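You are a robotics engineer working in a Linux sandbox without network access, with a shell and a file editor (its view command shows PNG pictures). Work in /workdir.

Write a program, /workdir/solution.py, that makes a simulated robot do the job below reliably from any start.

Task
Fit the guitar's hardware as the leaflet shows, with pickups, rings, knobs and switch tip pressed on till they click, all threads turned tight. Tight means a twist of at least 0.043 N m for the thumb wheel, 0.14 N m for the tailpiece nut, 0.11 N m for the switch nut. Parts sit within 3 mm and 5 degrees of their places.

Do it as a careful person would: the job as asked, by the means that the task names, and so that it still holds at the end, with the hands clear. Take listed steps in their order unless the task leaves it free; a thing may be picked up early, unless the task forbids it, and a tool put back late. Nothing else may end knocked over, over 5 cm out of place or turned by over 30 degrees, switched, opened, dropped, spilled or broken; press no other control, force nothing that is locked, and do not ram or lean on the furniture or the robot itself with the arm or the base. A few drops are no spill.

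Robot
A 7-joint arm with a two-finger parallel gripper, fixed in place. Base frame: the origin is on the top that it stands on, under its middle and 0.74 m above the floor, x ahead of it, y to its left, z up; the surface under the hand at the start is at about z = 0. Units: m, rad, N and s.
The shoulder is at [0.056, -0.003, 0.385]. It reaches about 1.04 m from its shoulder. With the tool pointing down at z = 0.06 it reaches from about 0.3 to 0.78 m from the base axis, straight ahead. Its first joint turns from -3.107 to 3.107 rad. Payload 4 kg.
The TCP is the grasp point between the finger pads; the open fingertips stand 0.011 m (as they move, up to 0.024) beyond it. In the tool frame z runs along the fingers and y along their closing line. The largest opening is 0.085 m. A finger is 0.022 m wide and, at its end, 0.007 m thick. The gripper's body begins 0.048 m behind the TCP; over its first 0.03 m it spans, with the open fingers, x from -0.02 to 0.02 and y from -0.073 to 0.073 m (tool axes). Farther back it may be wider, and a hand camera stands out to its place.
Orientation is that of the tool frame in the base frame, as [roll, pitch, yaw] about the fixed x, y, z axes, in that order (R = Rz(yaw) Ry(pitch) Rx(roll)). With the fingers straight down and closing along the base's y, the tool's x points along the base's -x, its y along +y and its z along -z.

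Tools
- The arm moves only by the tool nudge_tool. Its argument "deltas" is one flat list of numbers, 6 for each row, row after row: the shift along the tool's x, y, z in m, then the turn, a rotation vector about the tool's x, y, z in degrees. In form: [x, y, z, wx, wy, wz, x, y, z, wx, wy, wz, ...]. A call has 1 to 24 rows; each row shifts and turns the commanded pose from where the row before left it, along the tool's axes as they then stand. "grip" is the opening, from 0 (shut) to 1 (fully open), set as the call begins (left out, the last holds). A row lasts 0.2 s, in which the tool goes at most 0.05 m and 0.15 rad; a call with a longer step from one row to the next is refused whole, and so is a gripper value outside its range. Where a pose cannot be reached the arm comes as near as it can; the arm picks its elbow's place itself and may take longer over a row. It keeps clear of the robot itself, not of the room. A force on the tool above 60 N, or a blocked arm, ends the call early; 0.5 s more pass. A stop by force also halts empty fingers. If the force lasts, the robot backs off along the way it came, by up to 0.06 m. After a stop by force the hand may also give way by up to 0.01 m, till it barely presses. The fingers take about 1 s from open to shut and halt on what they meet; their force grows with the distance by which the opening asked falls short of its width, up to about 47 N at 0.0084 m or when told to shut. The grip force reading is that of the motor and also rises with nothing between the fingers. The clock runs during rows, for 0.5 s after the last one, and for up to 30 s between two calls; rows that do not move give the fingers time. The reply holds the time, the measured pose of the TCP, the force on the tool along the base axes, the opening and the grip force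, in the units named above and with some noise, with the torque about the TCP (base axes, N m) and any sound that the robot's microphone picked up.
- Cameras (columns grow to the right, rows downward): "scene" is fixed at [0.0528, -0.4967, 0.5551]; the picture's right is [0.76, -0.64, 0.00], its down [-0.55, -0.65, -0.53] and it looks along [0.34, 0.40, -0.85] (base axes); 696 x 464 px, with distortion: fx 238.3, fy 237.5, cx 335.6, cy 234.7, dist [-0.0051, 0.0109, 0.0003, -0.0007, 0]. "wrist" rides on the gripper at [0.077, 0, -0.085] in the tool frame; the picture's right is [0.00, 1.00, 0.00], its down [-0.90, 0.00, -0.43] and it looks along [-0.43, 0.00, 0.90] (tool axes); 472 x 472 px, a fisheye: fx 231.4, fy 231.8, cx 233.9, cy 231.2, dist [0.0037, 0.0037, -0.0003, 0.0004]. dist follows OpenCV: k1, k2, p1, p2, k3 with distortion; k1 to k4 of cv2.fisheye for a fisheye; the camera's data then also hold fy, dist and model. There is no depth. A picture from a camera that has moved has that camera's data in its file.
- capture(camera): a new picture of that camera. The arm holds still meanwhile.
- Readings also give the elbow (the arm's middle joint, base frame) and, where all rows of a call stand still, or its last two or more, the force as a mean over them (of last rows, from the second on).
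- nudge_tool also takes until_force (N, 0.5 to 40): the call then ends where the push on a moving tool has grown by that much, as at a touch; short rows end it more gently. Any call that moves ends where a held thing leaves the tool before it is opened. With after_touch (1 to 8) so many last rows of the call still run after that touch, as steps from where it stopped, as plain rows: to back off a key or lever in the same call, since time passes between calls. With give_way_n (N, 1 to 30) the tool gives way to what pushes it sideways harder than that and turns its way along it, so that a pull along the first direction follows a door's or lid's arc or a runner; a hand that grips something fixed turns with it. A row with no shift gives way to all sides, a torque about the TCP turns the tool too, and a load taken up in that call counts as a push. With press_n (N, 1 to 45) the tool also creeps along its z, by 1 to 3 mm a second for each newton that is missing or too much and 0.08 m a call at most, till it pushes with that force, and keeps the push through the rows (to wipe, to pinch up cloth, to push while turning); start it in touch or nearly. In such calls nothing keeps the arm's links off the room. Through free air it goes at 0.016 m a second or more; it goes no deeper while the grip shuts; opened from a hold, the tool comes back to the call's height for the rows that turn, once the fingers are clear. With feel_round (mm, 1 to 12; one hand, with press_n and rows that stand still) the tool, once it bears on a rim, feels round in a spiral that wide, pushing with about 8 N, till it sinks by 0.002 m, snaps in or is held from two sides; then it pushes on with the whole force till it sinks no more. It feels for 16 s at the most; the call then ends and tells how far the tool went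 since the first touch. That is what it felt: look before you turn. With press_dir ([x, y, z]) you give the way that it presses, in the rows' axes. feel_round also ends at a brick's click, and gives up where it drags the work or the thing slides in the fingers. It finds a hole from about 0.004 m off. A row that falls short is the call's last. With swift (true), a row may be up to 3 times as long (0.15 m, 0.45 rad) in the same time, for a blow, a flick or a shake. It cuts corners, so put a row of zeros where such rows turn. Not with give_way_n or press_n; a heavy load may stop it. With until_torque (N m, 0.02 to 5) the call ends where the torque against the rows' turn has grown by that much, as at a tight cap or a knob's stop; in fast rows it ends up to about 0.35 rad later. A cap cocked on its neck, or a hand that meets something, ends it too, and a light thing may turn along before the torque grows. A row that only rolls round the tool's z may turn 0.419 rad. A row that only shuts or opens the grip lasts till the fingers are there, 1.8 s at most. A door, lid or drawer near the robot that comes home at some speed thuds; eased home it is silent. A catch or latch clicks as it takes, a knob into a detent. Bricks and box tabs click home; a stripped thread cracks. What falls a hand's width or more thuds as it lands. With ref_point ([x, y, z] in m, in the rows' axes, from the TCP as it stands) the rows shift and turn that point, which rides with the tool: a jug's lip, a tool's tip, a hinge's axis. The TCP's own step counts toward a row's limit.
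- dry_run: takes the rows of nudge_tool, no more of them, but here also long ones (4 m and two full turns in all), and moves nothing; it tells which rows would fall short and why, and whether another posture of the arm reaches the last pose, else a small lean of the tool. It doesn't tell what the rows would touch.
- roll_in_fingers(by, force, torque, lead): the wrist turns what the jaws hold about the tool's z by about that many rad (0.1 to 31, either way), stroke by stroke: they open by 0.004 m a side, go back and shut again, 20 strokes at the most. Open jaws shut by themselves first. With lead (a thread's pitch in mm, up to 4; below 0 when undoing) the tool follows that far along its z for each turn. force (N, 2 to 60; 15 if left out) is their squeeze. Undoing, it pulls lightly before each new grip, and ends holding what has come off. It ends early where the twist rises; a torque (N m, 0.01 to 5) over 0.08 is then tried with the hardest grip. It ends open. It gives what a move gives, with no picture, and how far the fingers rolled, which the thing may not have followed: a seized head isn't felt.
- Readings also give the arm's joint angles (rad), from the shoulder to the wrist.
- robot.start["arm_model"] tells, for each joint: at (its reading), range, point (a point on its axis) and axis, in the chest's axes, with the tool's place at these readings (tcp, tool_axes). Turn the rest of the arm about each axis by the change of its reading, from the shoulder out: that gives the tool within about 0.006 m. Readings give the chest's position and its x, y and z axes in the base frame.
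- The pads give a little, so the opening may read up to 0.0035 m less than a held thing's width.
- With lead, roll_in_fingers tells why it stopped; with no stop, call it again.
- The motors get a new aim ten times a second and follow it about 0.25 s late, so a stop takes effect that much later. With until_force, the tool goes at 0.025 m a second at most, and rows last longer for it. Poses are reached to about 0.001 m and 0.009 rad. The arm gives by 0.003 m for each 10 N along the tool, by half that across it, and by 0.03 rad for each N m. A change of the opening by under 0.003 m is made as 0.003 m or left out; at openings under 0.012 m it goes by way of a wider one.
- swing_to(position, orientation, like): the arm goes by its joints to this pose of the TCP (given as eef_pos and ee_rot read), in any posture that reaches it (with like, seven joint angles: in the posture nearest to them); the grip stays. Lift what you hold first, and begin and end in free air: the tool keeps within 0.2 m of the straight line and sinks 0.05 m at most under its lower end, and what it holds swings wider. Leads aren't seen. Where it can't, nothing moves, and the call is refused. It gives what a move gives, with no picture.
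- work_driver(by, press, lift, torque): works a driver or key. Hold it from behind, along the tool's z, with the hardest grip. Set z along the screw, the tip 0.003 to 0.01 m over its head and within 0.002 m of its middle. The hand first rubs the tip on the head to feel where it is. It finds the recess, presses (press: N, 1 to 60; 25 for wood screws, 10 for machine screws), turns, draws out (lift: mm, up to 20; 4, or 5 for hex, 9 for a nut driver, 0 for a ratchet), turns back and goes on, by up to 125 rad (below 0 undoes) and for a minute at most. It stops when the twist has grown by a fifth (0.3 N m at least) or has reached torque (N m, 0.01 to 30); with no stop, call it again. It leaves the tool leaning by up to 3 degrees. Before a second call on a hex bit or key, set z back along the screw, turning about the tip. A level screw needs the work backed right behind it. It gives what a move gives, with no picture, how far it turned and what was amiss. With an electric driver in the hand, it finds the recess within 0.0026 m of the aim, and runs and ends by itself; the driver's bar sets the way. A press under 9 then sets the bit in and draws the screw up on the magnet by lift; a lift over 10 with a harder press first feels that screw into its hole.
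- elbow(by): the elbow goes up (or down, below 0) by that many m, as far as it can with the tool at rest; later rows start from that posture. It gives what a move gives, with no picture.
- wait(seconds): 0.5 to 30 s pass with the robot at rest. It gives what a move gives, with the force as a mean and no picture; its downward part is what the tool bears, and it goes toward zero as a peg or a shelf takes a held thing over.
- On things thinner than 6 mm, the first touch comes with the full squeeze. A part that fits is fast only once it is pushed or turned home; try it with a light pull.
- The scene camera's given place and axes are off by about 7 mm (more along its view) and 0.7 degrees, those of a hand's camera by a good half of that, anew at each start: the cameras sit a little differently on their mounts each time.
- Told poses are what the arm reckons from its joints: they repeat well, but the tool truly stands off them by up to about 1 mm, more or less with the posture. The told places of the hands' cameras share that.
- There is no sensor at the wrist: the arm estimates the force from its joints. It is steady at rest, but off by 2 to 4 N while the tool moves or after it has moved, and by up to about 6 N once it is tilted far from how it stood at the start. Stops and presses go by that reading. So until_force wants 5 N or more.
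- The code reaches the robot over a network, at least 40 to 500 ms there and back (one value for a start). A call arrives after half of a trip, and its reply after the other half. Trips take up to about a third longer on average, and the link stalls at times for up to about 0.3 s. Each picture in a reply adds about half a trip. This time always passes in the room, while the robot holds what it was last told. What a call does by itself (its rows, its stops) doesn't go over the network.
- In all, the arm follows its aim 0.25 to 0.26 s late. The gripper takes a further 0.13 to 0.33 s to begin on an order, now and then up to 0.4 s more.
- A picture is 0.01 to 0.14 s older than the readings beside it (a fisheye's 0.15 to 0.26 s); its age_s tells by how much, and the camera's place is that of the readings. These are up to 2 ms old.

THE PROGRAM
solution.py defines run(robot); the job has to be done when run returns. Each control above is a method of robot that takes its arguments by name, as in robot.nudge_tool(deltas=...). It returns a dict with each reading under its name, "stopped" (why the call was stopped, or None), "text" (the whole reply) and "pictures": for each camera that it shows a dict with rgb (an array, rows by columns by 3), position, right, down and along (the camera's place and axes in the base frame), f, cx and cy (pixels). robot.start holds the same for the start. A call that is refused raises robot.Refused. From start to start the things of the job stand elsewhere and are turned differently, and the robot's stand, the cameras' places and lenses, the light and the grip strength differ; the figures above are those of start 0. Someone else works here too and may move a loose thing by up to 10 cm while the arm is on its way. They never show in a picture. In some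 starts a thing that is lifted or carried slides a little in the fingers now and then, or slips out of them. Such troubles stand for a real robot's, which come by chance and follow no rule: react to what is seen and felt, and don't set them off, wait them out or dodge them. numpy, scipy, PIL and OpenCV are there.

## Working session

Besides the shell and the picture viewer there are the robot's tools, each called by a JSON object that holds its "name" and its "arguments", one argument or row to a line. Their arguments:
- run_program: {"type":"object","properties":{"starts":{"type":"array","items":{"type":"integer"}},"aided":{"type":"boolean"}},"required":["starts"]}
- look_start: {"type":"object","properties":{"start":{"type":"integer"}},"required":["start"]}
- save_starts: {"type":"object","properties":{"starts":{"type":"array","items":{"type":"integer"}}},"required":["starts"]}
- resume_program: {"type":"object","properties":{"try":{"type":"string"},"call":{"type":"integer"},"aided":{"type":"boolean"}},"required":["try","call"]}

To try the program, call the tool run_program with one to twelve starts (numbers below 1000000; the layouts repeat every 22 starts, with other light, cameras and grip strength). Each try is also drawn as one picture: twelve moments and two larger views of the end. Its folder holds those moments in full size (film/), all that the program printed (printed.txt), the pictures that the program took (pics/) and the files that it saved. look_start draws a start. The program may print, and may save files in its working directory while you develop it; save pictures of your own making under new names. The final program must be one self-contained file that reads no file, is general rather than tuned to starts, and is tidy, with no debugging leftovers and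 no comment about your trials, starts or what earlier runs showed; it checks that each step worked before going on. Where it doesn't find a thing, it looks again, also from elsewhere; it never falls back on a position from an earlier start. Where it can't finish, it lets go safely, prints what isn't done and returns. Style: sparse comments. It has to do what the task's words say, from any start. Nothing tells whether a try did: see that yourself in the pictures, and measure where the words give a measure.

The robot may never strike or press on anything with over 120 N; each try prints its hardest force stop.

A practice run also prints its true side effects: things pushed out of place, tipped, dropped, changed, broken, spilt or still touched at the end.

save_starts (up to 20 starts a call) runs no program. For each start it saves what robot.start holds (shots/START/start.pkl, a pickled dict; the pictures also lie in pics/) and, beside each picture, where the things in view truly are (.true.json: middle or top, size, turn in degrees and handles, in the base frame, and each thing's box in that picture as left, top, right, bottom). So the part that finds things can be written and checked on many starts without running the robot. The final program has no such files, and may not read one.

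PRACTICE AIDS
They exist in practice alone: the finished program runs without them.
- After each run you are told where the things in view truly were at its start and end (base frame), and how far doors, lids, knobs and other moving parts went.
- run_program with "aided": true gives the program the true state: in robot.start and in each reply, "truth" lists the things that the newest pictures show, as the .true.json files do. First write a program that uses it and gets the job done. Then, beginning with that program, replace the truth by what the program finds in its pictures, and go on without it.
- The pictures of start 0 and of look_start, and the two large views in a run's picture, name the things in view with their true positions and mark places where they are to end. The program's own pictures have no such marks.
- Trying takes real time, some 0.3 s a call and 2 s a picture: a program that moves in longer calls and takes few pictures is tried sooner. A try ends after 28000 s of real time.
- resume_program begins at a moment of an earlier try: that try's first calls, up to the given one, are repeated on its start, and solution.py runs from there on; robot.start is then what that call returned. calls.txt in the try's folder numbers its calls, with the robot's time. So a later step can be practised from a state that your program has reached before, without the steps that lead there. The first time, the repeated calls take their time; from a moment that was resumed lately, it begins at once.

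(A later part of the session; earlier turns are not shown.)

```bash
cd /workdir; cat src/d_guitar.py src/e_parts.py
```

```text
# The guitar's own frame: origin in the neck cavity, x across the body, y toward the tail.
TOP = 43.2
OUTLINE = vec((-36, -69), (-74, -71), (-104, -54), (-112, -13), (-106, 26), (-111, 62), (-128, 99),
              (-140, 136), (-149, 174), (-148, 211), (-139, 248), (-112, 279), (-79, 296), (-42, 303),
              (1, 303), (38, 299), (74, 290), (109, 268), (133, 240), (145, 201), (143, 166), (132, 127),
              (116, 93), (107, 56), (108, 14), (119, -21), (125, -57), (107, -94), (71, -99), (34, -83))
EDGE_RADIUS = 4.0
CAVITY, CAVITIES = (71.5, 39.5), (0.0, 96.0)


def rectangle(length, width):
    return vec((-1, -1), (1, -1), (1, 1), (-1, 1)) * [length / 2, width / 2]


def spot_guitar(views):
    """The rough pose (x, y, yaw) of the blue body, or None."""
    step, points = 5.0, grid((250, 0), 900, 5.0, TOP)
    votes = np.full(points.shape[:2], -2, np.float32)
    for view in views:
        rgb, shown = view.plan(points)
        votes = np.maximum(votes, np.where(shown, np.clip((blueness(rgb) - 0.11) / 0.08, -1, 1), -2))
    votes[votes < -1] = 0
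    best = 0.0, None
    for yaw in np.radians(np.arange(0, 360, 3)):
        def cells(shape):
            return np.round((shape @ spin(yaw)[:2, :2].T / step + 70) * 16).astype(np.int32)
        body = cv2.fillPoly(np.zeros((141, 141), np.uint8), [cells(OUTLINE)], 1, shift=4)
        pattern = 2.0 * body - cv2.dilate(body, np.ones((11, 11)))
        for y in CAVITIES:
            cv2.fillPoly(pattern, [cells(rectangle(*CAVITY) + [0, y])], -4, shift=4)
        match = cv2.filter2D(votes, -1, pattern / np.abs(pattern).sum(), borderType=cv2.BORDER_CONSTANT)
        _, score, _, (column, row) = cv2.minMaxLoc(match)
        best = max(best, (score, (*points[row, column, :2], wrap(yaw))), key=lambda pair: pair[0])
    return vec(*best[1]) if best[0] > 0.55 else None


def placed(pose, points):
    """Points of a frame at pose (x, y, yaw), in the base frame."""
    return points @ spin(pose[2]).T + [pose[0], pose[1], 0]


def unplaced(pose, points):
    return (points - at_height(pose, 0)) @ spin(pose[2])


def cavity_rims(cavities):
    """Points on the cavities' rims, with normals that point into the blue."""
    length, width = CAVITY
    rows = []
    for y in cavities:
        for s in (-1, 1):
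            rows += [(t * length, y + s * width / 2, TOP, 0, s, 0) for t in np.linspace(-0.4, 0.4, 11)]
            rows += [(s * length / 2, y + t * width, TOP, s, 0, 0) for t in np.linspace(-0.35, 0.35, 7)]
    return np.hsplit(np.array(rows).reshape(-1, 6), 2)


def blue_edges(view, points, normals, reach):
    """Where the blue begins near each point: indices, pixels and normals in the picture."""
    pixels = view.pixels(points)
    along = view.pixels(points + np.cross(normals, UP)) - pixels
    across = along[:, ::-1] * [1, -1] / np.linalg.norm(along, axis=1, keepdims=True)
    across *= np.sign(((view.pixels(points + normals) - pixels) * across).sum(1))[:, None]
    offsets = np.arange(-reach - 3, reach + 3.1, 0.5)
    rgb = view.sample(pixels[:, None] + offsets[:, None] * across[:, None])
    blue = rgb[..., 2] - rgb[..., 0]
    level = ndimage.uniform_filter1d(np.maximum(blue, 0), 4, axis=1)
    best = np.argmax(level[:, 9:-3] - 1.5 * level[:, 3:-9], axis=1) + 6
    window = np.take_along_axis(blue, best[:, None] + np.arange(-6, 7), 1)
    low, high = window[:, :2].mean(1), window[:, -2:].mean(1)
    share = (window[:, 1:-1] - low[:, None]) / np.maximum(high - low, 1)[:, None]
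    found = pixels + (offsets[best] + 2.75 - share.sum(1) / 2)[:, None] * across
    good = np.flatnonzero((high > 22) & (low < 0.35 * high) & view.shows(found) & (rgb.max((1, 2)) < 250))
    return good, found[good], across[good]


class Guitar:
    """Keeps track of the guitar's pose (x, y, yaw) by the edges of its blue top."""

    def __init__(self, pose):
        self.pose, self.cavities = pose, list(CAVITIES)
        curve = CubicSpline(np.arange(len(OUTLINE)), np.c_[OUTLINE, np.full(len(OUTLINE), TOP)])
        steps = np.arange(0.5, len(OUTLINE) - 1.5, 0.2)
        self.edge, self.inward = curve(steps), np.cross(curve(steps, 1), UP)
        self.inward /= np.linalg.norm(self.inward, axis=1, keepdims=True)

    def place(self, x, y, z=TOP):
        return placed(self.pose, vec(x, y, z))

    def local(self, points):
        return unplaced(self.pose, points)

    def skyline(self, view):
        """The rounded edge as this view sees it from over the body: indices and points."""
        sight = self.local(view.place) - self.edge
        angle = np.arctan2((sight * self.inward).sum(1), sight[:, 2])
        seen = np.flatnonzero((angle > 0.1) & (angle < 0.75))
        return seen, (self.edge + self.inward * EDGE_RADIUS * np.tan(angle / 2)[:, None])[seen]

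    def fit(self, views, mount=None, reaches=(12, 5, 2)):
        """Refines the pose, and the camera's mount if given. Returns the share of edges that agree."""
        share = 0.0
        for reach in reaches:
            sightings, expected = [], 0
            for view in views:
                points, normals = cavity_rims(self.cavities)
                if mount is None:
                    seen, skyline = self.skyline(view)
                    points, normals = np.r_[points, skyline], np.r_[normals, self.inward[seen]]
                expected += view.shows(view.pixels(placed(self.pose, points))).sum()
                good, pixels, across = blue_edges(view, placed(self.pose, points),
                                                  normals @ spin(self.pose[2]).T, reach)
                sightings.append((view, points[good], pixels, across))
            if sum(len(sighting[1]) for sighting in sightings) < 30:
                return 0.0

            def misses(state):
                for view in views if mount is not None else ():
                    view.remount(state[3:])
                return np.concatenate([((view.pixels(placed(state, points)) - pixels) * across).sum(1)
                                       for view, points, pixels, across in sightings])

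            state = self.pose if mount is None else np.r_[self.pose, mount]
            state = least_squares(misses, state, loss="soft_l1", f_scale=0.3, x_scale="jac").x
            self.pose, share = state[:3], (np.abs(misses(state)) < 0.8).sum() / expected
            if mount is not None:
                mount[:] = state[3:]
        return share

    def trace_edge(self, views):
        """Moves the stored edge onto the one that is seen."""
        shifts = [[] for _ in self.edge]
        for view in views:
            seen, skyline = self.skyline(view)
            good, pixels, _ = blue_edges(view, placed(self.pose, skyline),
                                         self.inward[seen] @ spin(self.pose[2]).T, 4)
            for index, gap in zip(seen[good], self.local(view.ground(pixels, TOP)) - skyline[good]):
                shifts[index].append(gap @ self.inward[index])
        self.edge += self.inward * vec(*(np.median(shift) if shift else 0 for shift in shifts))[:, None]
PAD = 11.0  # half of a finger's width


@dataclass(frozen=True)
class Kind:
    """A kind of part. Catch, rest and home are heights of its underside over the guitar's top."""

    name: str
    size: tuple
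    hold: float  # the fingertips' height over its underside
    catch: float  # where it stops if it misses its seat
    rest: float
    home: float
    straddle: float = 0.0  # the opening at which the fingertips meet its top
    thread: float = 0.0  # rad from rest to home
    twist: float = 0.0  # N m, with a margin
    squeeze: float = 9.0
    two_faced: bool = False  # looks the same upside down

    @property
    def round(self):
        return self.size[0] == self.size[1]

    @property
    def engaged(self):
        return max(self.rest, self.catch - 3)

    @property
    def clicks(self):
        return self.home < self.rest and not self.thread


WHEEL = Kind("thumb wheel", (19, 19, 6), -2.3, 22, 6.8, 3.8, straddle=10, thread=25, twist=0.1, two_faced=True)
TAILPIECE = Kind("tailpiece", (18, 102, 12), 3, 19.5, -0.2, -0.2, two_faced=True)
CAP = Kind("tailpiece nut", (20, 20, 13), 1.5, 19.5, 17.3, 12.3, thread=37.5, twist=0.2)
BRIDGE = Kind("bridge", (14, 88, 12), 2, 22, 9.8, 9.8)
SILVER_PICKUP = Kind("silver pickup", (38, 70, 26), 16, 0, -12.2, -13.8)
BLACK_PICKUP = replace(SILVER_PICKUP, name="black pickup")
RING = Kind("pickup ring", (47, 90, 8), 4, 12, 0.8, -0.2, straddle=75, squeeze=3.5, two_faced=True)
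PLATE = Kind("switch plate", (36, 36, 4), -1, 12, -0.2, -0.2, straddle=17, two_faced=True)
SWITCH_NUT = Kind("switch nut", (21, 21, 8), 1.5, 27.5, 13.8, 3.8, straddle=15, thread=37.5, twist=0.17,
                  two_faced=True)
TIP = Kind("switch tip", (12, 12, 19), 4, 27.5, 19, 18)
GOLD_KNOB = Kind("gold knob", (25, 25, 16), 3, 12.5, 2.8, 1.8)
BLACK_KNOB = replace(GOLD_KNOB, name="black knob")
RAIL = Kind("parts rail", (45, 200, 8), 0, 0, 0, 0)

# The leaflet's steps, with their places in the guitar's frame.
Job = namedtuple("Job", "kind x y")
JOBS = [Job(WHEEL, 37, 150), Job(WHEEL, -37, 150), Job(TAILPIECE, 0, 202),
        Job(CAP, 41, 202), Job(CAP, -41, 202), Job(BRIDGE, 0, 150),
        Job(SILVER_PICKUP, 0, 0), Job(BLACK_PICKUP, 0, 96), Job(RING, 0, 0), Job(RING, 0, 96),
        Job(PLATE, 80, -48), Job(SWITCH_NUT, 80, -48), Job(TIP, 80, -48),
        Job(GOLD_KNOB, -88, 82), Job(GOLD_KNOB, -107.5, 138),
        Job(BLACK_KNOB, -114, 196), Job(BLACK_KNOB, -92, 252)]


def prism(place, yaw, size, top, corner=0.0, bottom=-50.0, run=0.0):
    """An upright solid with rounded corners; its -x face recedes by run for each mm of height."""
    return place[0], place[1], yaw, size[0] / 2, size[1] / 2, corner, bottom, top, run


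def cylinder(place, diameter, top):
    return prism(place, 0, (diameter, diameter), top, diameter / 2)


@dataclass(eq=False)
class Part:
    """The axes run across it, along it, and to the side that is up when it is fitted."""

    kind: Kind
    centre: np.ndarray
    axes: np.ndarray
    score: float = 1.0
    tumbled: bool = False  # it may lie any way up

    @property
    def tilt(self):
        return math.acos(np.clip(self.axes[2, 2], -1, 1))

    @property
    def upright(self):
        return self.tilt < 0.1

    @property
    def flat(self):
        return abs(self.axes[2, 2]) > 0.995

    def extent(self, direction):
        """Half of its size along a direction."""
        shares = np.abs(direction @ self.axes) * self.kind.size / 2
        return math.hypot(*shares[:2]) + shares[2] if self.kind.round else shares.sum()

    @property
    def bottom(self):
        return self.centre[2] - self.extent(UP)

    def corners(self):
        return self.centre + vec(*product((-0.5, 0, 0.5), repeat=3)) * self.kind.size @ self.axes.T

    def solid(self):
        yaw = bearing(self.axes[:, 2 if self.kind.round else int(abs(self.axes[2, 1]) < 0.9)])
        size = 2 * self.extent(heading(yaw)), 2 * self.extent(heading(yaw + PI / 2))
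        corner = min(size) / 2 if self.kind.round and self.flat else 0
        return prism(self.centre, yaw, size, self.centre[2] + self.extent(UP), corner)

    def settled(self, support):
        """How it would come to rest on a level support."""
        down, size = -self.axes[2], vec(*self.kind.size)
        faces = np.diag(np.where(down < 0, -1.0, 1.0))
        if self.kind.round:
            faces[:2] = heading(bearing(down)), np.zeros(3)
        normal, foot = self.axes @ faces[np.argmax(faces @ down / size)], self.axes @ (size / 2 @ faces)
        turn = rotation(heading(bearing(normal) + PI / 2) * math.acos(np.clip(-normal[2], -1, 1)))
        part = replace(self, axes=turn @ self.axes)
        part.centre = at_height(self.centre + foot - turn @ foot, support + part.extent(UP))
        return part


def seated(job, guitar, height, yaw=PI / 2):
    """The job's part on the guitar with its underside at this height."""
    centre = guitar.place(job.x, job.y, TOP + height + job.kind.size[2] / 2)
    return Part(job.kind, centre, spin(guitar.pose[2] + yaw))


class Grasp(namedtuple("Grasp", "offset turn width")):
    """A part's centre and axes in the tool's frame, and the width between the fingers."""

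    @classmethod
    def of(cls, part, tcp, axes, width):
        return cls(axes.T @ (part.centre - tcp), axes.T @ part.axes, width)

    def pose(self, part):
        axes = part.axes @ self.turn.T
        return part.centre - axes @ self.offset, axes


def grip_pose(point, axes, width, low):
    """The tool's pose that grips a width at a point with the fingers' lowest corner at height low."""
    lean, drop = attitude(axes)[1], min(point[2] - low, 10)
    inset = min(PAD, max(drop, 1) / (2 * abs(math.sin(lean)) + 1e-9))
    depth = (drop - inset * abs(math.sin(lean))) / math.cos(lean)
    return point - axes @ vec(math.copysign(PAD - inset, lean), 0, overhang(width) - depth), axes
```

```bash
cd /workdir; cat src/f_room.py src/g_vision.py
```

```text
CAMERA = vec(77, 0, -85)
STAND_UP = (193, 420, 265)  # the leaflet and the plan, each on its sloping stand


def block(x, y, z, step, margin):
    """Rows of (x, y, z, margin) on the faces of a box."""
    lines = [np.linspace(*ends, math.ceil(abs(ends[1] - ends[0]) / step) + 1) for ends in (x, y, z)]
    points = np.stack(np.meshgrid(*lines), -1).reshape(-1, 3)
    points = points[(points[..., None] == vec(x, y, z)).any((1, 2))]
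    return np.c_[points, np.full(len(points), margin)]


@lru_cache(None)
def hand_shape(opening):
    """The gripper, its camera and the wrist as points with margins, in the tool's frame."""
    y, tip = opening / 2, overhang(opening)
    half = np.vstack([block((-PAD, PAD), (y, y + 7), (tip - 10, tip), 3.7, 0),
                      block((-PAD, PAD), (y, y + 11.5), (tip - 22, tip - 16), 5.5, 0),
                      block((-PAD, PAD), (y, y + 15), (tip - 38, tip - 28), 7.5, 0.5),
                      block((-13, 13), (y + 3, y + 31), (tip - 58, tip - 46), 9, 2),
                      block((-18, 18), (y + 1, y + 12), (-60, tip - 40), 9, 2),
                      block((-18, 18), (12, max(60, y + 28)), (-87, -58), 12, 3),
                      block((-28, 28), (0, 40), (-140, -65), 14, 4),
                      block((42, 100), (0, 20), (-120, -72), 14, 4),
                      block((-62, -40), (0, 20), (-145, -95), 20, 5),
                      block((45, 80), (0, 42), (-195, -160), 20, 6)])
    wrist = [(0, 0, z, 49) for z in range(-345, -150, 30)]
    return np.vstack([half, half * [1, -1, 1, 1], wrist])


def gaps(points, solids):
    """The level distance from each point to each solid's side, below zero within it."""
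    x, y, yaw, half_x, half_y, corner, _, _, run = solids.T
    dx, dy = points[:, :1] - x, points[:, 1:2] - y
    along, across = dx * np.cos(yaw) + dy * np.sin(yaw), dy * np.cos(yaw) - dx * np.sin(yaw)
    along = np.maximum(along, run * points[:, 2:3] - along) - half_x + corner
    across = np.abs(across) - half_y + corner
    return (np.hypot(np.maximum(along, 0), np.maximum(across, 0))
            + np.minimum(np.maximum(along, across), 0) - corner)


def clearance(solids, tcp, axes, opening, load=None):
    """The least level gap, up to 15 mm, between the hand and whatever stands as high as it."""
    shape = hand_shape(round(opening))
    shape = shape if load is None else np.vstack([shape, load])
    points, margins = tcp + shape[:, :3] @ axes.T, shape[:, 3]
    points[:, 2] -= margins + 0.4
    if points[:, 2].min() < 0:
        return -1.0
    solids = solids[solids[:, 7] > points[:, 2].min()]
    solids = solids[gaps(at_height(tcp, 0)[None], solids)[0] < 140 + 350 * math.hypot(*axes[:2, 2])]
    level = points[:, 2:] < solids[:, 7]
    low = level.any(1)
    return np.where(level[low], gaps(points[low], solids) - margins[low, None], 15).min(initial=15)


def hidden(solids, eye, points):
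    """Which points a solid hides from the eye."""
    blocked = np.zeros(len(points), bool)
    if len(points):
        middle = points.mean(0)
        way = middle + np.linspace(0, 1, 8)[:, None] * (eye - middle)
        solids = solids[gaps(way, solids).min(0) < np.linalg.norm(points - middle, axis=1).max() + 25]
    for z in np.geomspace(12, eye[2], 24):
        cut = solids[(solids[:, 6] <= z) & (z <= solids[:, 7])]
        if len(cut):
            share = (z - points[:, 2:]) / (eye[2] - points[:, 2:])
            blocked |= (share[:, 0] > 0) & (gaps(points + share * (eye - points), cut) < 0).any(1)
    return blocked


class Room:
    """What stands on the table, as far as it is known. The table's frame is where the guitar lay at first."""

    def __init__(self, shoulder):
        self.guitar, self.frame, self.rail, self.stand_ups, self.walls = None, None, None, [], []
        self.loose, self.doubts, self.fitted, self.dropped = [], [], [], False
        self.mount = [prism((15, 45), 0, (215, 350), 101, bottom=70), cylinder((0, 0), 230, 70),
                      cylinder(shoulder, 110, 450), cylinder((-58, 172), 70, 1500)]

    def place(self, x, y, z=0.0):
        return placed(self.frame, vec(x, y, z))

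    def on_guitar(self, x, y, size, top, corner=0.0, bottom=-50.0):
        return prism(self.guitar.place(x, y), self.guitar.pose[2], size, top, corner, bottom)

    def neck(self):
        shaft = [self.on_guitar(0, -85.5 - 109 * i, (55 - 2.7 * i, 109), 55.5, bottom=32) for i in range(4)]
        return shaft + [self.on_guitar(0, -533, (124, 140), 59, bottom=24)]

    def body(self):
        return [self.on_guitar(-2, 194, (298, 222), TOP, 85), self.on_guitar(0, 40, (226, 226), TOP, 25),
                self.on_guitar(78, -40, (100, 122), TOP, 25)]

    def screens(self):
        """The large solids, which may hide a part."""
        return np.array(self.mount + self.stand_ups + self.neck() + self.body())

    def shelves(self):
        """The solids that a part may lie on."""
        solids = [prism(self.place(0, 110), self.frame[2], (335, 455), 3)] + self.body() + self.neck()
        if self.rail is not None:
            solids += [self.rail.solid()]
            solids += [cylinder(self.rail.centre + y * self.rail.axes[:, 1], 13, 16) for y in (-75, -25, 25, 75)]
        return solids

    def supports(self, place):
        """The heights at which a part at this place may lie, from low to high."""
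        solids = np.array(self.shelves())
        depths = -gaps(at_height(place, 0)[None], solids)[0]
        floor = solids[(depths > 12) & (solids[:, 6] < 0), 7].max(initial=0)
        return sorted({floor, *solids[(depths > -4) & (solids[:, 7] > floor), 7]})

    def fitted_parts(self):
        return [seated(job, self.guitar, job.kind.home) for job in self.fitted]

    def solids(self, without=None):
        solids = self.mount + self.walls + self.stand_ups
        if self.guitar is not None:
            solids += self.shelves() + [part.solid() for part in self.loose + self.fitted_parts() if part is not without]
            solids += [cylinder(self.guitar.place(job.x, job.y), 6, TOP + job.kind.catch)
                       for job in JOBS if job.kind.round and job.kind is not PLATE]
        return np.array(solids)
# How the parts look: hue, lightness range, (inset, height) of their rims, and the marks
# (x, y, width, length) on their tops and undersides.
Look = namedtuple("Look", "hue light rims marks bores", defaults=((), ()))
GREY, CREAM, GOLD, ORANGE, WOOD = (0.005, 0.01), (0.02, 0.05), (0.1, 0.22), (0.26, 0.12), (0.11, 0.08)
POLES = [(x, y, 5, 5) for x in (-9, 9) for y in np.arange(-2.5, 3) * 10.25]
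SADDLES, SADDLES_HUE = [(0, 0, 5.5, 59)], (0.06, 0.13)


def holes(diameter, *places):
    return [(0, y, diameter, diameter) for y in places or (0,)]


LOOKS = {
    WHEEL: Look(GOLD, (30, 255), [(0.5, 0), (0.5, 6.3)], holes(5.3), holes(5.3)),
    TAILPIECE: Look(GREY, (10, 90), [(0, 0), (0, 12)], holes(7.3, -41, 41), holes(7.3, -41, 41)),
    CAP: Look(GREY, (50, 255), [(0.2, 0), (0.8, 8), (2.7, 11.5)], (), holes(6.5)),
    BRIDGE: Look(GREY, (50, 255), [(0.3, 0), (0, 9.3)], holes(6.6, -37, 37) + SADDLES, holes(6.6, -37, 37)),
    SILVER_PICKUP: Look(GREY, (55, 255), [(0.5, 0), (0.5, 26)], POLES),
    BLACK_PICKUP: Look(GREY, (5, 70), [(0.5, 0), (0.5, 26)], POLES),
    RING: Look(CREAM, (50, 255), [(0, 0), (0, 8)], [(0, 0, 39, 71)], [(0, 0, 39, 71)]),
    PLATE: Look(CREAM, (60, 255), [(0, 0), (0, 4)], holes(12.5), holes(12.5)),
    SWITCH_NUT: Look(GREY, (40, 255), [(0.3, 0), (0.3, 8)], holes(12.4), holes(12.4)),
    TIP: Look(ORANGE, (30, 200), [(0, 0), (0, 13), (2.3, 19)], (), holes(4.5)),
    GOLD_KNOB: Look(GOLD, (30, 255), [(0.5, 0), (1.2, 15.6)], (), holes(6.5)),
    BLACK_KNOB: Look(GREY, (5, 70), [(0.5, 0), (1.2, 15.6)], (), holes(6.5)),
    RAIL: Look(WOOD, (40, 200), [(0, 0), (0, 8)]),
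}


def polygon(width, length, z, count=24):
    if width != length:
        return np.c_[rectangle(width, length), np.full(4, z)]
    return vec(*(at_height(heading(2 * PI * i / count) * width / 2, z) for i in range(count)))


@lru_cache(None)
def wire_model(kind):
    """Points on a part's edges, each with its tangent and the normals of the two faces that meet there.

    A tangent's length is its weight, and a part's long edges weigh no more than its short ones."""
    (width, length, height), look, rows = kind.size, LOOKS[kind], []

    def add(starts, ends, ones, others):
        for start, end, one, other in zip(*np.broadcast_arrays(starts, ends, ones, others)):
            count = math.ceil(np.linalg.norm(end - start) / 4.8)
            tangent = (end - start) / count * [1, width / length, 1]
            rows.extend((start + (end - start) * (i + 0.5) / count, tangent, one, other) for i in range(count))

    rims = [polygon(width - 2 * inset, length - 2 * inset, z - height / 2) for inset, z in look.rims]
    faces = [np.cross(np.roll(low, -1, 0) - low, high - low) for low, high in zip(rims, rims[1:])]
    faces = [-UP] + [face / np.linalg.norm(face, axis=1, keepdims=True) for face in faces] + [UP]
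    for rim, below, above in zip(rims, faces, faces[1:]):
        add(rim, np.roll(rim, -1, 0), below, above)
    for low, high, face in zip(rims, rims[1:], faces[1:]):
        add(low, high, face, np.roll(face, 1, 0))
    for marks, rim, normal in ((look.marks, rims[-1], UP), (look.bores, rims[0], -UP)):
        for x, y, *size in marks:
            mark = polygon(*size, rim[0, 2], 12) + [x, y, 0]
            add(mark, np.roll(mark, -1, 0), normal, normal)
    return np.array(rows).transpose(1, 0, 2)


def visible_edges(part, view, solids):
    """The edge points that a view shows, the edges' directions in it, and their weights."""
    points, tangents, ones, others = wire_model(part.kind) @ part.axes.T
    sight = view.place - part.centre - points
    sight /= np.linalg.norm(sight, axis=1, keepdims=True)
    one, other, bend = (ones * sight).sum(1), (others * sight).sum(1), (ones * others).sum(1)
    inner = (np.minimum(one, other) > 0.15) * np.where(bend > 0.999, 1, 0.5 * (bend < 0.93))
    weights = np.where(one * other < 0, 1, inner)
    points, tangents, weights = points[weights > 0], tangents[weights > 0], weights[weights > 0]
    pixels = view.pixels(points + part.centre)
    run = (view.pixels(points + part.centre + tangents) - pixels) @ [1, 1j]
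    shown = view.shows(pixels) & ~hidden(solids, view.place, points + part.centre)
    weights = weights * np.abs(run) / (weights * np.abs(run)).sum()
    return points[shown], -np.exp(-2j * np.angle(run[shown])), weights[shown]


def align(part, views, solids, spread, rounds=9):
    """Moves a part's model onto the edges in the views. Returns it and how well it fits."""
    random, part, spread, score = np.random.default_rng(0), replace(part), vec(*spread), 0.0
    for step in range(rounds):
        if step % 3 == 0:
            models = [(view, *visible_edges(part, view, solids), part.axes) for view in views]
        tries = random.normal(size=(90, 6)) * spread * (np.arange(90) > 0)[:, None]
        scores, total = np.zeros(len(tries)), 0.25
        for view, points, directions, weights, axes in models:
            if len(points):
                points = points @ axes @ part.axes.T
                moved = part.centre + points + tries[:, None, :3] + np.cross(tries[:, None, 3:], points)
                field = view.sample(view.pixels(moved), view.edges[step >= rounds // 3]) @ [1, 1j]
                scores += (field * directions).real @ weights
                total += weights.sum()
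        best = tries[np.argsort(-scores)[:9]]
        mean = np.linspace(0.2, 0.0222, 9) @ best
        part.centre, part.axes = part.centre + mean[:3], rotation(mean[3:]) @ part.axes
        spread, score = 0.4 * spread + 0.6 * best.std(0), scores.max() / total
    return part, score


def hue_of(rgb):
    return -np.diff(rgb, axis=-1) / (rgb.sum(-1, keepdims=True) + 15)


def part_colours(part, views, solids):
    """The part's median colour in each view, taken just inside its edges."""
    points, tangents, ones, others = wire_model(part.kind)
    outer = (ones * others).sum(1) < 0.9
    points = np.vstack([(points + 2 * np.cross(normals, tangents) * sign / np.linalg.norm(tangents, axis=1)[:, None])[outer]
                        for normals, sign in ((ones, -1), (others, 1))]) @ part.axes.T + part.centre
    normals, colours = np.vstack([ones[outer], others[outer]]) @ part.axes.T, []
    for view in views:
        sight, pixels = view.place - points, view.pixels(points)
        seen = ((normals * sight).sum(1) > 0.3 * np.linalg.norm(sight, axis=1)) & view.shows(pixels)
        seen &= ~hidden(solids, view.place, points)
        if seen.sum() > 4:
            colours.append(np.median(view.sample(pixels[None, seen])[0], 0))
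    return np.array(colours).reshape(-1, 3)


def colour_match(part, views, solids):
    """From 0 to 1, how well the colours suit the kind. Glare in a view or two does not count."""
    look, colours = LOOKS[part.kind], part_colours(part, views, solids)
    if not len(colours):
        return 0.0
    hue_gap = np.quantile(np.linalg.norm(hue_of(colours) - look.hue, axis=1), 0.3)
    light = np.quantile(colours.mean(1), 0.35)
    light_gap = math.log(np.clip(light, *look.light) / (light + 1e-3))
    return math.exp(-(hue_gap / (0.06 + 0.25 * math.hypot(*look.hue))) ** 2 - (light_gap / 0.5) ** 2)


def pickup_kind(part, views):
    """The poles are brighter than the black cover and darker than the silver one."""
    poles = vec(*((x, y, 13) for x, y, _, _ in POLES))
    contrasts = []
    for view in views:
        on, off = (view.pixels(part.centre + points @ part.axes.T) for points in (poles, poles * [0.45, 1, 1]))
        contrasts += list(np.log((view.sample(on[None])[0].sum(1) + 9) / (view.sample(off[None])[0].sum(1) + 9))[view.shows(on)])
    return BLACK_PICKUP if np.sum(contrasts) > 0 else SILVER_PICKUP


def postures(part, supports):
    """Ways that a part may lie near a guess, with the spreads to try round each."""
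    kind, yaw = part.kind, bearing(part.axes[:, 0])
    for support in supports:
        yield Part(kind, at_height(part.centre, support + kind.size[2] / 2), spin(yaw)), (
            2.5, 2.5, 0, 0, 0, 0 if kind.round else 5 / kind.size[1])
    if kind in (WHEEL, SWITCH_NUT) and supports[0] == RAIL.size[2]:
        for side in np.arange(4) * PI / 2:
            yield Part(kind, at_height(part.centre, 15), rotation(0.45 * heading(side))), (2, 2, 1.5, 0.2, 0.2, 0)
    if kind is TIP:
        for side in np.arange(8) * PI / 4:
            yield Part(kind, at_height(part.centre, supports[-1] + 6), rotation(PI / 2 * heading(side))), (2.5, 2.5, 0, 0, 0, 0.25)


def recognise(guess, views, room):
    """The part of the guess's kind that best explains the views near it."""
    solids, fits = room.screens(), []
    for part, spread in postures(guess, room.supports(guess.centre)):
        part, part.score = align(part, views, solids, spread)
        if spread[3]:
            part.score *= 0.93 if 0.7 < part.axes[2, 2] < 0.96 else 0
        fits.append(part)
    part = max(fits, key=lambda part: part.score)
    if part.kind in (SILVER_PICKUP, BLACK_PICKUP):
        part.kind = pickup_kind(part, views)
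    part.score *= colour_match(part, views, solids)
    return part


def nearest_views(views, point, solids, count=5):
    views = [view for view in views if view.shows(view.pixels(point))]
    return sorted(views, key=lambda view: np.linalg.norm(view.place - point) ** 2 / view.place[2]
                  + 400 * hidden(solids, view.place, point[None])[0])[:count]


def layer(views, solids, points):
    """The edges and hues that the views agree on at a level grid of points."""
    edges, hues, count = 0, 0, 0.3
    for view in views:
        rgb, shown = view.plan(points)
        coarse = points[2::5, 2::5].reshape(-1, 3)
        near = np.linalg.norm(coarse - view.place, axis=1) < 1.65 * view.place[2]
        near[near] = ~hidden(solids, view.place, coarse[near])
        near = cv2.resize(np.float32(near).reshape(points[2::5, 2::5].shape[:2]), shown.shape[::-1])
        weight = cv2.erode(near * shown, np.ones((3, 3)))[..., None]
        edges, hues, count = edges + weight * edge_field(rgb), hues + weight * hue_of(rgb), count + weight
    return edges / count, hues / count


def rim_scores(kind, yaw, edges, step):
    """How well the edges of a part's top match at each place of a layer."""
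    points, tangents, _, others = wire_model(kind) @ spin(yaw).T
    half = math.ceil(math.hypot(*kind.size[:2]) / 2 / step) + 2
    kernel, top = np.zeros((2 * half + 1,) * 2, complex), others[:, 2] > 0.99
    run = tangents[top] @ [1, 1j, 0]
    for share in (-0.33, 0, 0.33):
        columns, rows = np.round((points[top] + share * tangents[top])[:, :2] / step + half).astype(int).T
        np.add.at(kernel, (rows, columns), -run ** 2 / np.abs(run) / np.abs(run).sum() / 3)
    return sum(cv2.filter2D(edges[..., i], -1, part, borderType=cv2.BORDER_CONSTANT)
               for i, part in enumerate((kernel.real, kernel.imag)))


def guesses(kind, layers):
    """The likeliest places and yaws of a kind; a layer is (points, yaw, step, edges, hues)."""
    found = []
    for points, turn, step, edges, hues in layers:
        yaws = [0.0] if kind.round else np.arange(0, PI, 7 / kind.size[1])
        best, best_yaw = np.full(edges.shape[:2], -1.0), np.zeros(edges.shape[:2])
        for yaw in yaws:
            scores = rim_scores(kind, yaw, edges, step)
            best_yaw[scores > best] = yaw
            best = np.maximum(best, scores)
        if kind.round or kind is BRIDGE:
            hue, radius = (SADDLES_HUE, 1.5) if kind is BRIDGE else (LOOKS[kind].hue, kind.size[0] / 2 - 3)
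            band = cv2.circle(np.zeros((25, 25)), (12, 12), round(radius / step), 1)
            gap = np.linalg.norm(cv2.filter2D(hues, -1, band / band.sum()) - hue, axis=2)
            best = (best + 0.2 * (kind is TIP)) * np.exp(-(gap / (0.06 + 0.4 * math.hypot(*hue))) ** 2)
        peaks = (best == cv2.dilate(best, np.ones((9, 9)))) & (best > 0.1)
        found += [Part(kind, place, spin(turn + yaw), score)
                  for place, yaw, score in zip(points[peaks], best_yaw[peaks], best[peaks])]
    return distinct(best_first(found)[:60])


def clash(one, other):
    """Whether two parts claim the same place."""
    return any(gaps(a.centre[None], np.array([b.solid()]))[0, 0] < max(min(a.kind.size[:2]) / 2 - 12, -2.5)
               for a, b in ((one, other), (other, one)))


def distinct(parts, known=()):
    """The parts that clash with none before them and with no known one."""
    kept = list(known)
    for part in parts:
        if not any(clash(part, other) for other in kept):
            kept.append(part)
    return kept[len(known):]


def best_first(parts):
    return sorted(parts, key=lambda part: -part.score)


def find_parts(views, room, kinds, box, base):
    """The parts that may lie on a level, within a box of the table's frame."""
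    solids, step, pose, heights = room.screens(), 1.6, room.frame, vec(7, 14, 23)
    x, y = np.meshgrid(*(np.arange(*ends, step) for ends in box))
    grids = [placed(pose, np.dstack([x, y, np.full_like(x, base + z)])) for z in heights]
    layers = [(points, pose[2], step, *layer(views, solids, points)) for points in grids]
    for kind in kinds:
        own = [layers[np.argmin(np.abs(heights - kind.size[2]))]]
        found = [guess for guess in guesses(kind, layers if kind.round else own)
                 if abs(room.supports(guess.centre)[0] - base) < 20 or room.supports(guess.centre)[-1] > base > 0]
        yield best_first(recognise(guess, nearest_views(views, guess.centre, solids), room) for guess in found[:6])


def measure(guess, views, room):
    """What close views show near a guess: a part of its kind or of a similar one, or None."""
    similar = WHEEL, CAP, SWITCH_NUT, GOLD_KNOB, BLACK_KNOB
    part = best_first(recognise(replace(guess, kind=kind), views, room)
                      for kind in (similar if guess.kind in similar else [guess.kind]))[0]
    return part if part.score > 0.27 else None


def still_there(part, view, room):
    """False if the view shows that the part is gone or has moved."""
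    solids = room.screens()
    if visible_edges(part, view, solids)[2].sum() < 0.4:
        return True
    seen, score = align(part, [view], solids, (2, 2, 0, 0, 0, 0), 6)
    return score > 0.17 and apart(seen.centre, part.centre) < 3


def find_stand_ups(views, pose):
    """The solids of the leaflet and the plan, by their white feet beyond the guitar's mat."""
    depth, length, height = STAND_UP
    x, y = np.meshgrid(np.arange(170, 330, 1.5), np.arange(-680, 680, 5.0))
    steps = []
    for view in views:
        rgb, shown = view.plan(placed(pose, np.dstack([x, y, 0 * x])))
        light = np.log(rgb.mean(2) + 10)
        steps.append(np.ma.array(cv2.Sobel(light, -1, 1, 0, ksize=1), mask=~shown))
    steps, feet = np.clip(np.ma.median(np.ma.stack(steps), 0).filled(0), 0, 0.2), []
    for slope in np.arange(-0.2, 0.2, 0.005):
        line = np.zeros((length // 5, 61), np.float32)
        line[np.arange(len(line)), np.round(30 + slope * np.linspace(-0.5, 0.5, len(line)) * length / 1.5).astype(int)] = 1
        match = cv2.filter2D(steps, -1, line / len(line), borderType=cv2.BORDER_CONSTANT)
        feet += zip(match.max(1), x[0, match.argmax(1)], y[:, 0], np.full(len(y), -slope))
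    solids, taken = [], []
    for score, foot_x, foot_y, yaw in sorted(feet, reverse=True):
        if score > 0.08 and all(abs(foot_y - other) > 0.9 * length for other in taken):
            taken.append(foot_y)
            middle = placed(pose, vec(foot_x, foot_y, 0) + depth / 2 * heading(yaw))
            solids.append(prism(middle, pose[2] + yaw, (depth, length + 20), height, run=depth / height))
    return solids[:2]
```

```bash
cd /workdir; cat src/h_pilot.py src/i_scout.py
```

```text
CARRY = 125.0


def both_ways(*values):
    return [0.0] + [sign * value for value in values for sign in (1, -1)]


class Pilot(Arm):
    """Chooses poses and ways that keep the hand clear of the room."""

    def __init__(self, robot):
        super().__init__(robot)
        self.room, self.load = Room(self.chain.shoulder), None

    def inward(self, point):
        return bearing(self.chain.shoulder - point)

    def effort(self, tcp, axes):
        """How awkward a pose is, with the way up from it."""
        _, _, _, roll, lean = self.chain.polar(tcp, axes)
        near, far = sorted(self.chain.span(at_height(tcp, z), axes) for z in (tcp[2], max(tcp[2], CARRY)))
        if near < 252 or far > 705 or abs(roll) > 2.85:
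            return math.inf
        return 5 * abs(lean) + 0.15 * roll ** 2 + max(0, 262 - near, far - 690) / 20

    def easiest(self, poses, opening, solids, least=1.5):
        """The cost of the easiest pose that is in reach and clear, and that pose or None."""
        best = math.inf, None
        for effort, pose in sorted(((self.effort(*pose), pose) for pose in poses), key=lambda pair: pair[0]):
            if effort >= best[0]:
                break
            room = clearance(solids, *pose, opening)
            cost = effort + (max(0, 10 - room) / 5) ** 2
            if room >= least and cost < best[0] and all(
                    self.chain.posture(at_height(pose[0], z), pose[1]) is not None
                    for z in {pose[0][2], max(pose[0][2], CARRY)}):
                best = cost, pose
        return best

    def route(self, tcp, axes):
        """Poses with their postures that lead from over the hand to over a goal."""
        solids = self.room.solids()
        for height, legs in product((CARRY, 160, 230, 310), (1, 3)):
            first, last = (self.chain.polar(at_height(place, max(place[2], height)), turn)
                           for place, turn in (self.aim, (tcp, axes)))
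            poses = [self.chain.from_polar(*state) for state in np.linspace(first, last, legs + 1)]
            postures = [self.chain.posture(*pose) for pose in poses]
            if poses[0][0][2] < self.aim[0][2] + 10:
                postures[0] = self.joints
            if any(posture is None for posture in postures):
                continue
            way = [joints for a, b in zip(postures, postures[1:]) for joints in np.linspace(a, b, 24 // legs)]
            if all(clearance(solids, *self.chain.forward(joints)[:2], self.opening, self.load) > 5
                   for joints in way[1:]):
                return poses, postures
        raise Refusal("there is no clear way")

    def travel(self, tcp, axes):
        poses, postures = self.route(tcp, axes)
        if poses[0][0][2] > self.aim[0][2] + 2:
            self.move(poses[0][0], step=20)
        for pose, posture in zip(poses[1:], postures[1:]):
            self.swing(*pose, posture)
        if tcp[2] < self.aim[0][2] - 1:
            self.move(tcp, step=20)

    def look_from(self, eye, target, yaws=None):
        """A view of the target with the camera at the eye, or None if there is none to be had."""
        poses = []
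        for yaw, lean in product(yaws or self.inward(eye) + vec(*both_ways(0.5, 1, 1.5, 2, 2.5)),
                                 both_ways(0.12, 0.25, 0.4, 0.55)):
            axes = pointing(yaw, lean)
            x, y, z = axes.T @ (target - eye)
            if -0.25 < math.atan2(-x, z) < 0.33 and abs(y) < 0.9 * z:
                poses.append((eye - axes @ CAMERA, axes))
        _, pose = self.easiest([pose for pose in poses if pose[0][2] > 58], self.opening, self.room.solids(), 9)
        if pose is None:
            return None
        try:
            self.travel(*pose)
        except Refusal:
            return None
        return self.look()

    def look_round(self, target, count, distances, slopes):
        """Views of the target from several sides."""
        solids, views = self.room.screens(), []
        eyes = [(i + j, target + distance * (math.sin(slope) * heading(side) + math.cos(slope) * UP))
                for (i, distance), (j, slope) in product(enumerate(distances), enumerate(slopes))
                for side in self.inward(target) + PI / 2 + np.arange(12) * PI / 6]

        def cost(option):
            return option[0] + sum(4 * max(0, math.cos(bearing(option[1] - target) - bearing(view.place - target)) + 0.5)
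                                   for view in views)

        while eyes and len(views) < count:
            eyes.sort(key=cost)
            _, eye = eyes.pop(0)
            if not hidden(solids, eye, target[None])[0]:
                views += filter(None, [self.look_from(eye, target)])
        return views
# The part of the table round the guitar that is searched, in the table's frame.
AREA = (-400, 300), (-600, 560)


class Scout(Pilot):
    """Finds the guitar and the parts."""

    def find_guitar(self):
        views = []
        for azimuths in ((-0.7, 0, 0.7), (1.2, 0.35, -0.35, -1.2)):
            for azimuth in azimuths:
                self.travel(at_height(self.chain.shoulder + 250 * heading(azimuth), 380), pointing(azimuth + PI))
                views.append(self.look())
            gains = white_balance(views)
            self.gains = self.gains * gains
            for view in views:
                view.rgb *= gains
            pose = spot_guitar(views)
            if pose is not None:
                return pose, views
        raise Trouble("the guitar was not found")

    def calibrate(self):
        """Finds the guitar, and from its cavities how the camera sits on the hand."""
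        pose, views = self.find_guitar()
        room = self.room
        guitar = room.guitar = Guitar(pose)
        room.frame = pose
        room.walls = [prism(room.place(0, AREA[1][0] - 530), pose[2], (3000, 1000), 2000)]
        room.stand_ups = [prism(room.place(172 + 500, 0), pose[2], (1000, 3000), 2000, run=STAND_UP[0] / STAND_UP[2])]
        close = []
        for turn, x, y in ((PI, 80, 48), (PI / 2, 40, 25), (0.5, -15, 60), (-PI / 2, 40, 95)):
            for z in (300, 205):
                close += filter(None, [self.look_from(guitar.place(x, y, z), guitar.place(x, y),
                                                      [pose[2] + turn + extra for extra in both_ways(0.3, 0.6)])])
        if len(close) < 4 or guitar.fit(close, self.mount, (16, 8, 4, 2)) < 0.5:
            raise Trouble("the guitar's cavities were not seen well")
        for view in views:
            view.remount(self.mount)
        guitar.trace_edge(close + views)
        room.frame = guitar.pose

    def register(self):
        """Measures the guitar's pose anew."""
        guitar = self.room.guitar
        for _ in range(2):
            views = list(filter(None, (self.look_from(guitar.place(x, y, 290), guitar.place(x, y))
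                                       for x, y in ((50, 10), (0, 110), (50, 210)))))
            if guitar.fit(views, reaches=(25, 12, 5, 2)) > 0.5:
                return
            guitar.pose = self.find_guitar()[0]
        raise Trouble("the guitar's edges were not seen well")

    def check_guitar(self, job):
        """Makes sure that the job's place is where it is thought to be."""
        guitar = self.room.guitar
        pose, place = guitar.pose, guitar.place(job.x, job.y)
        view = self.look_from(guitar.place(45, 90, 300), guitar.place(45, 90))
        if view and guitar.fit([view], reaches=(5, 2)) > 0.5 and apart(guitar.place(job.x, job.y), place) < 1.3:
            guitar.pose = pose
        else:
            self.register()

    def survey(self, shift=0.0):
        """Looks over the whole area, and under the neck, and notes what lies there."""
        self.grip(85)
        room, place, rows = self.room, self.room.place, np.arange(-520 + shift, 520, 165)
        shots = [((x - shift / 2, y, 310), (x, y, 0))
                 for x, way in ((125, -1), (-85, 1), (-280, -1)) for y in rows[::way]]
        shots += [((x, y + shift / 2, 170), (0, y, 0)) for x, y in ((-150, -400), (-150, -200), (130, -200), (130, -400))]
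        views = list(filter(None, (self.look_from(place(*eye), place(*target)) for eye, target in shots)))
        stand_ups = find_stand_ups(views, room.frame)
        if len(stand_ups) == 2:
            room.stand_ups = stand_ups
        if room.rail is None:
            room.rail = next((rail for rail in next(find_parts(views, room, [RAIL], AREA, 0)) if rail.score > 0.25), None)
        room.doubts = []
        self.note(views, AREA)

    def search(self, place):
        """Looks again round a place where a part was."""
        self.grip(85)
        views = self.look_round(at_height(place, 20), 4, (270, 330, 400), (0.3, 0.5, 0.15))
        self.note(views, [(middle - 150, middle + 150) for middle in unplaced(self.room.frame, place)[:2]])

    def note(self, views, box):
        room = self.room
        wanted = [job.kind for job in JOBS if job not in room.fitted]
        kinds = dict.fromkeys(BLACK_PICKUP if kind is SILVER_PICKUP else kind for kind in wanted)
        found = [part for base in ((0, TOP) if room.dropped else (0,))
                 for parts in find_parts(views, room, kinds, box, base) for part in parts if part.score > 0.17
                 and not any(part.kind is doubt.kind and clash(part, doubt) for doubt in room.doubts)]
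        parts, room.loose = best_first(distinct(best_first(found) + room.loose, room.fitted_parts())), []
        for part in parts:
            if part.score > 0.4 or sum(other.kind is part.kind for other in room.loose) < wanted.count(part.kind):
                room.loose.append(part)

    def inspect(self, guess):
        """Measures a part from close by. Returns it, or None if nothing is there."""
        self.grip(85)
        room = self.room
        part = measure(guess, self.look_round(guess.centre, 3, (175, 215, 270), (0.33, 0.55, 0.8)), room)
        room.loose = [other for other in (part if other is guess else other for other in room.loose) if other]
        if part is None:
            room.doubts.append(guess)
            self.search(guess.centre)
        return part
```

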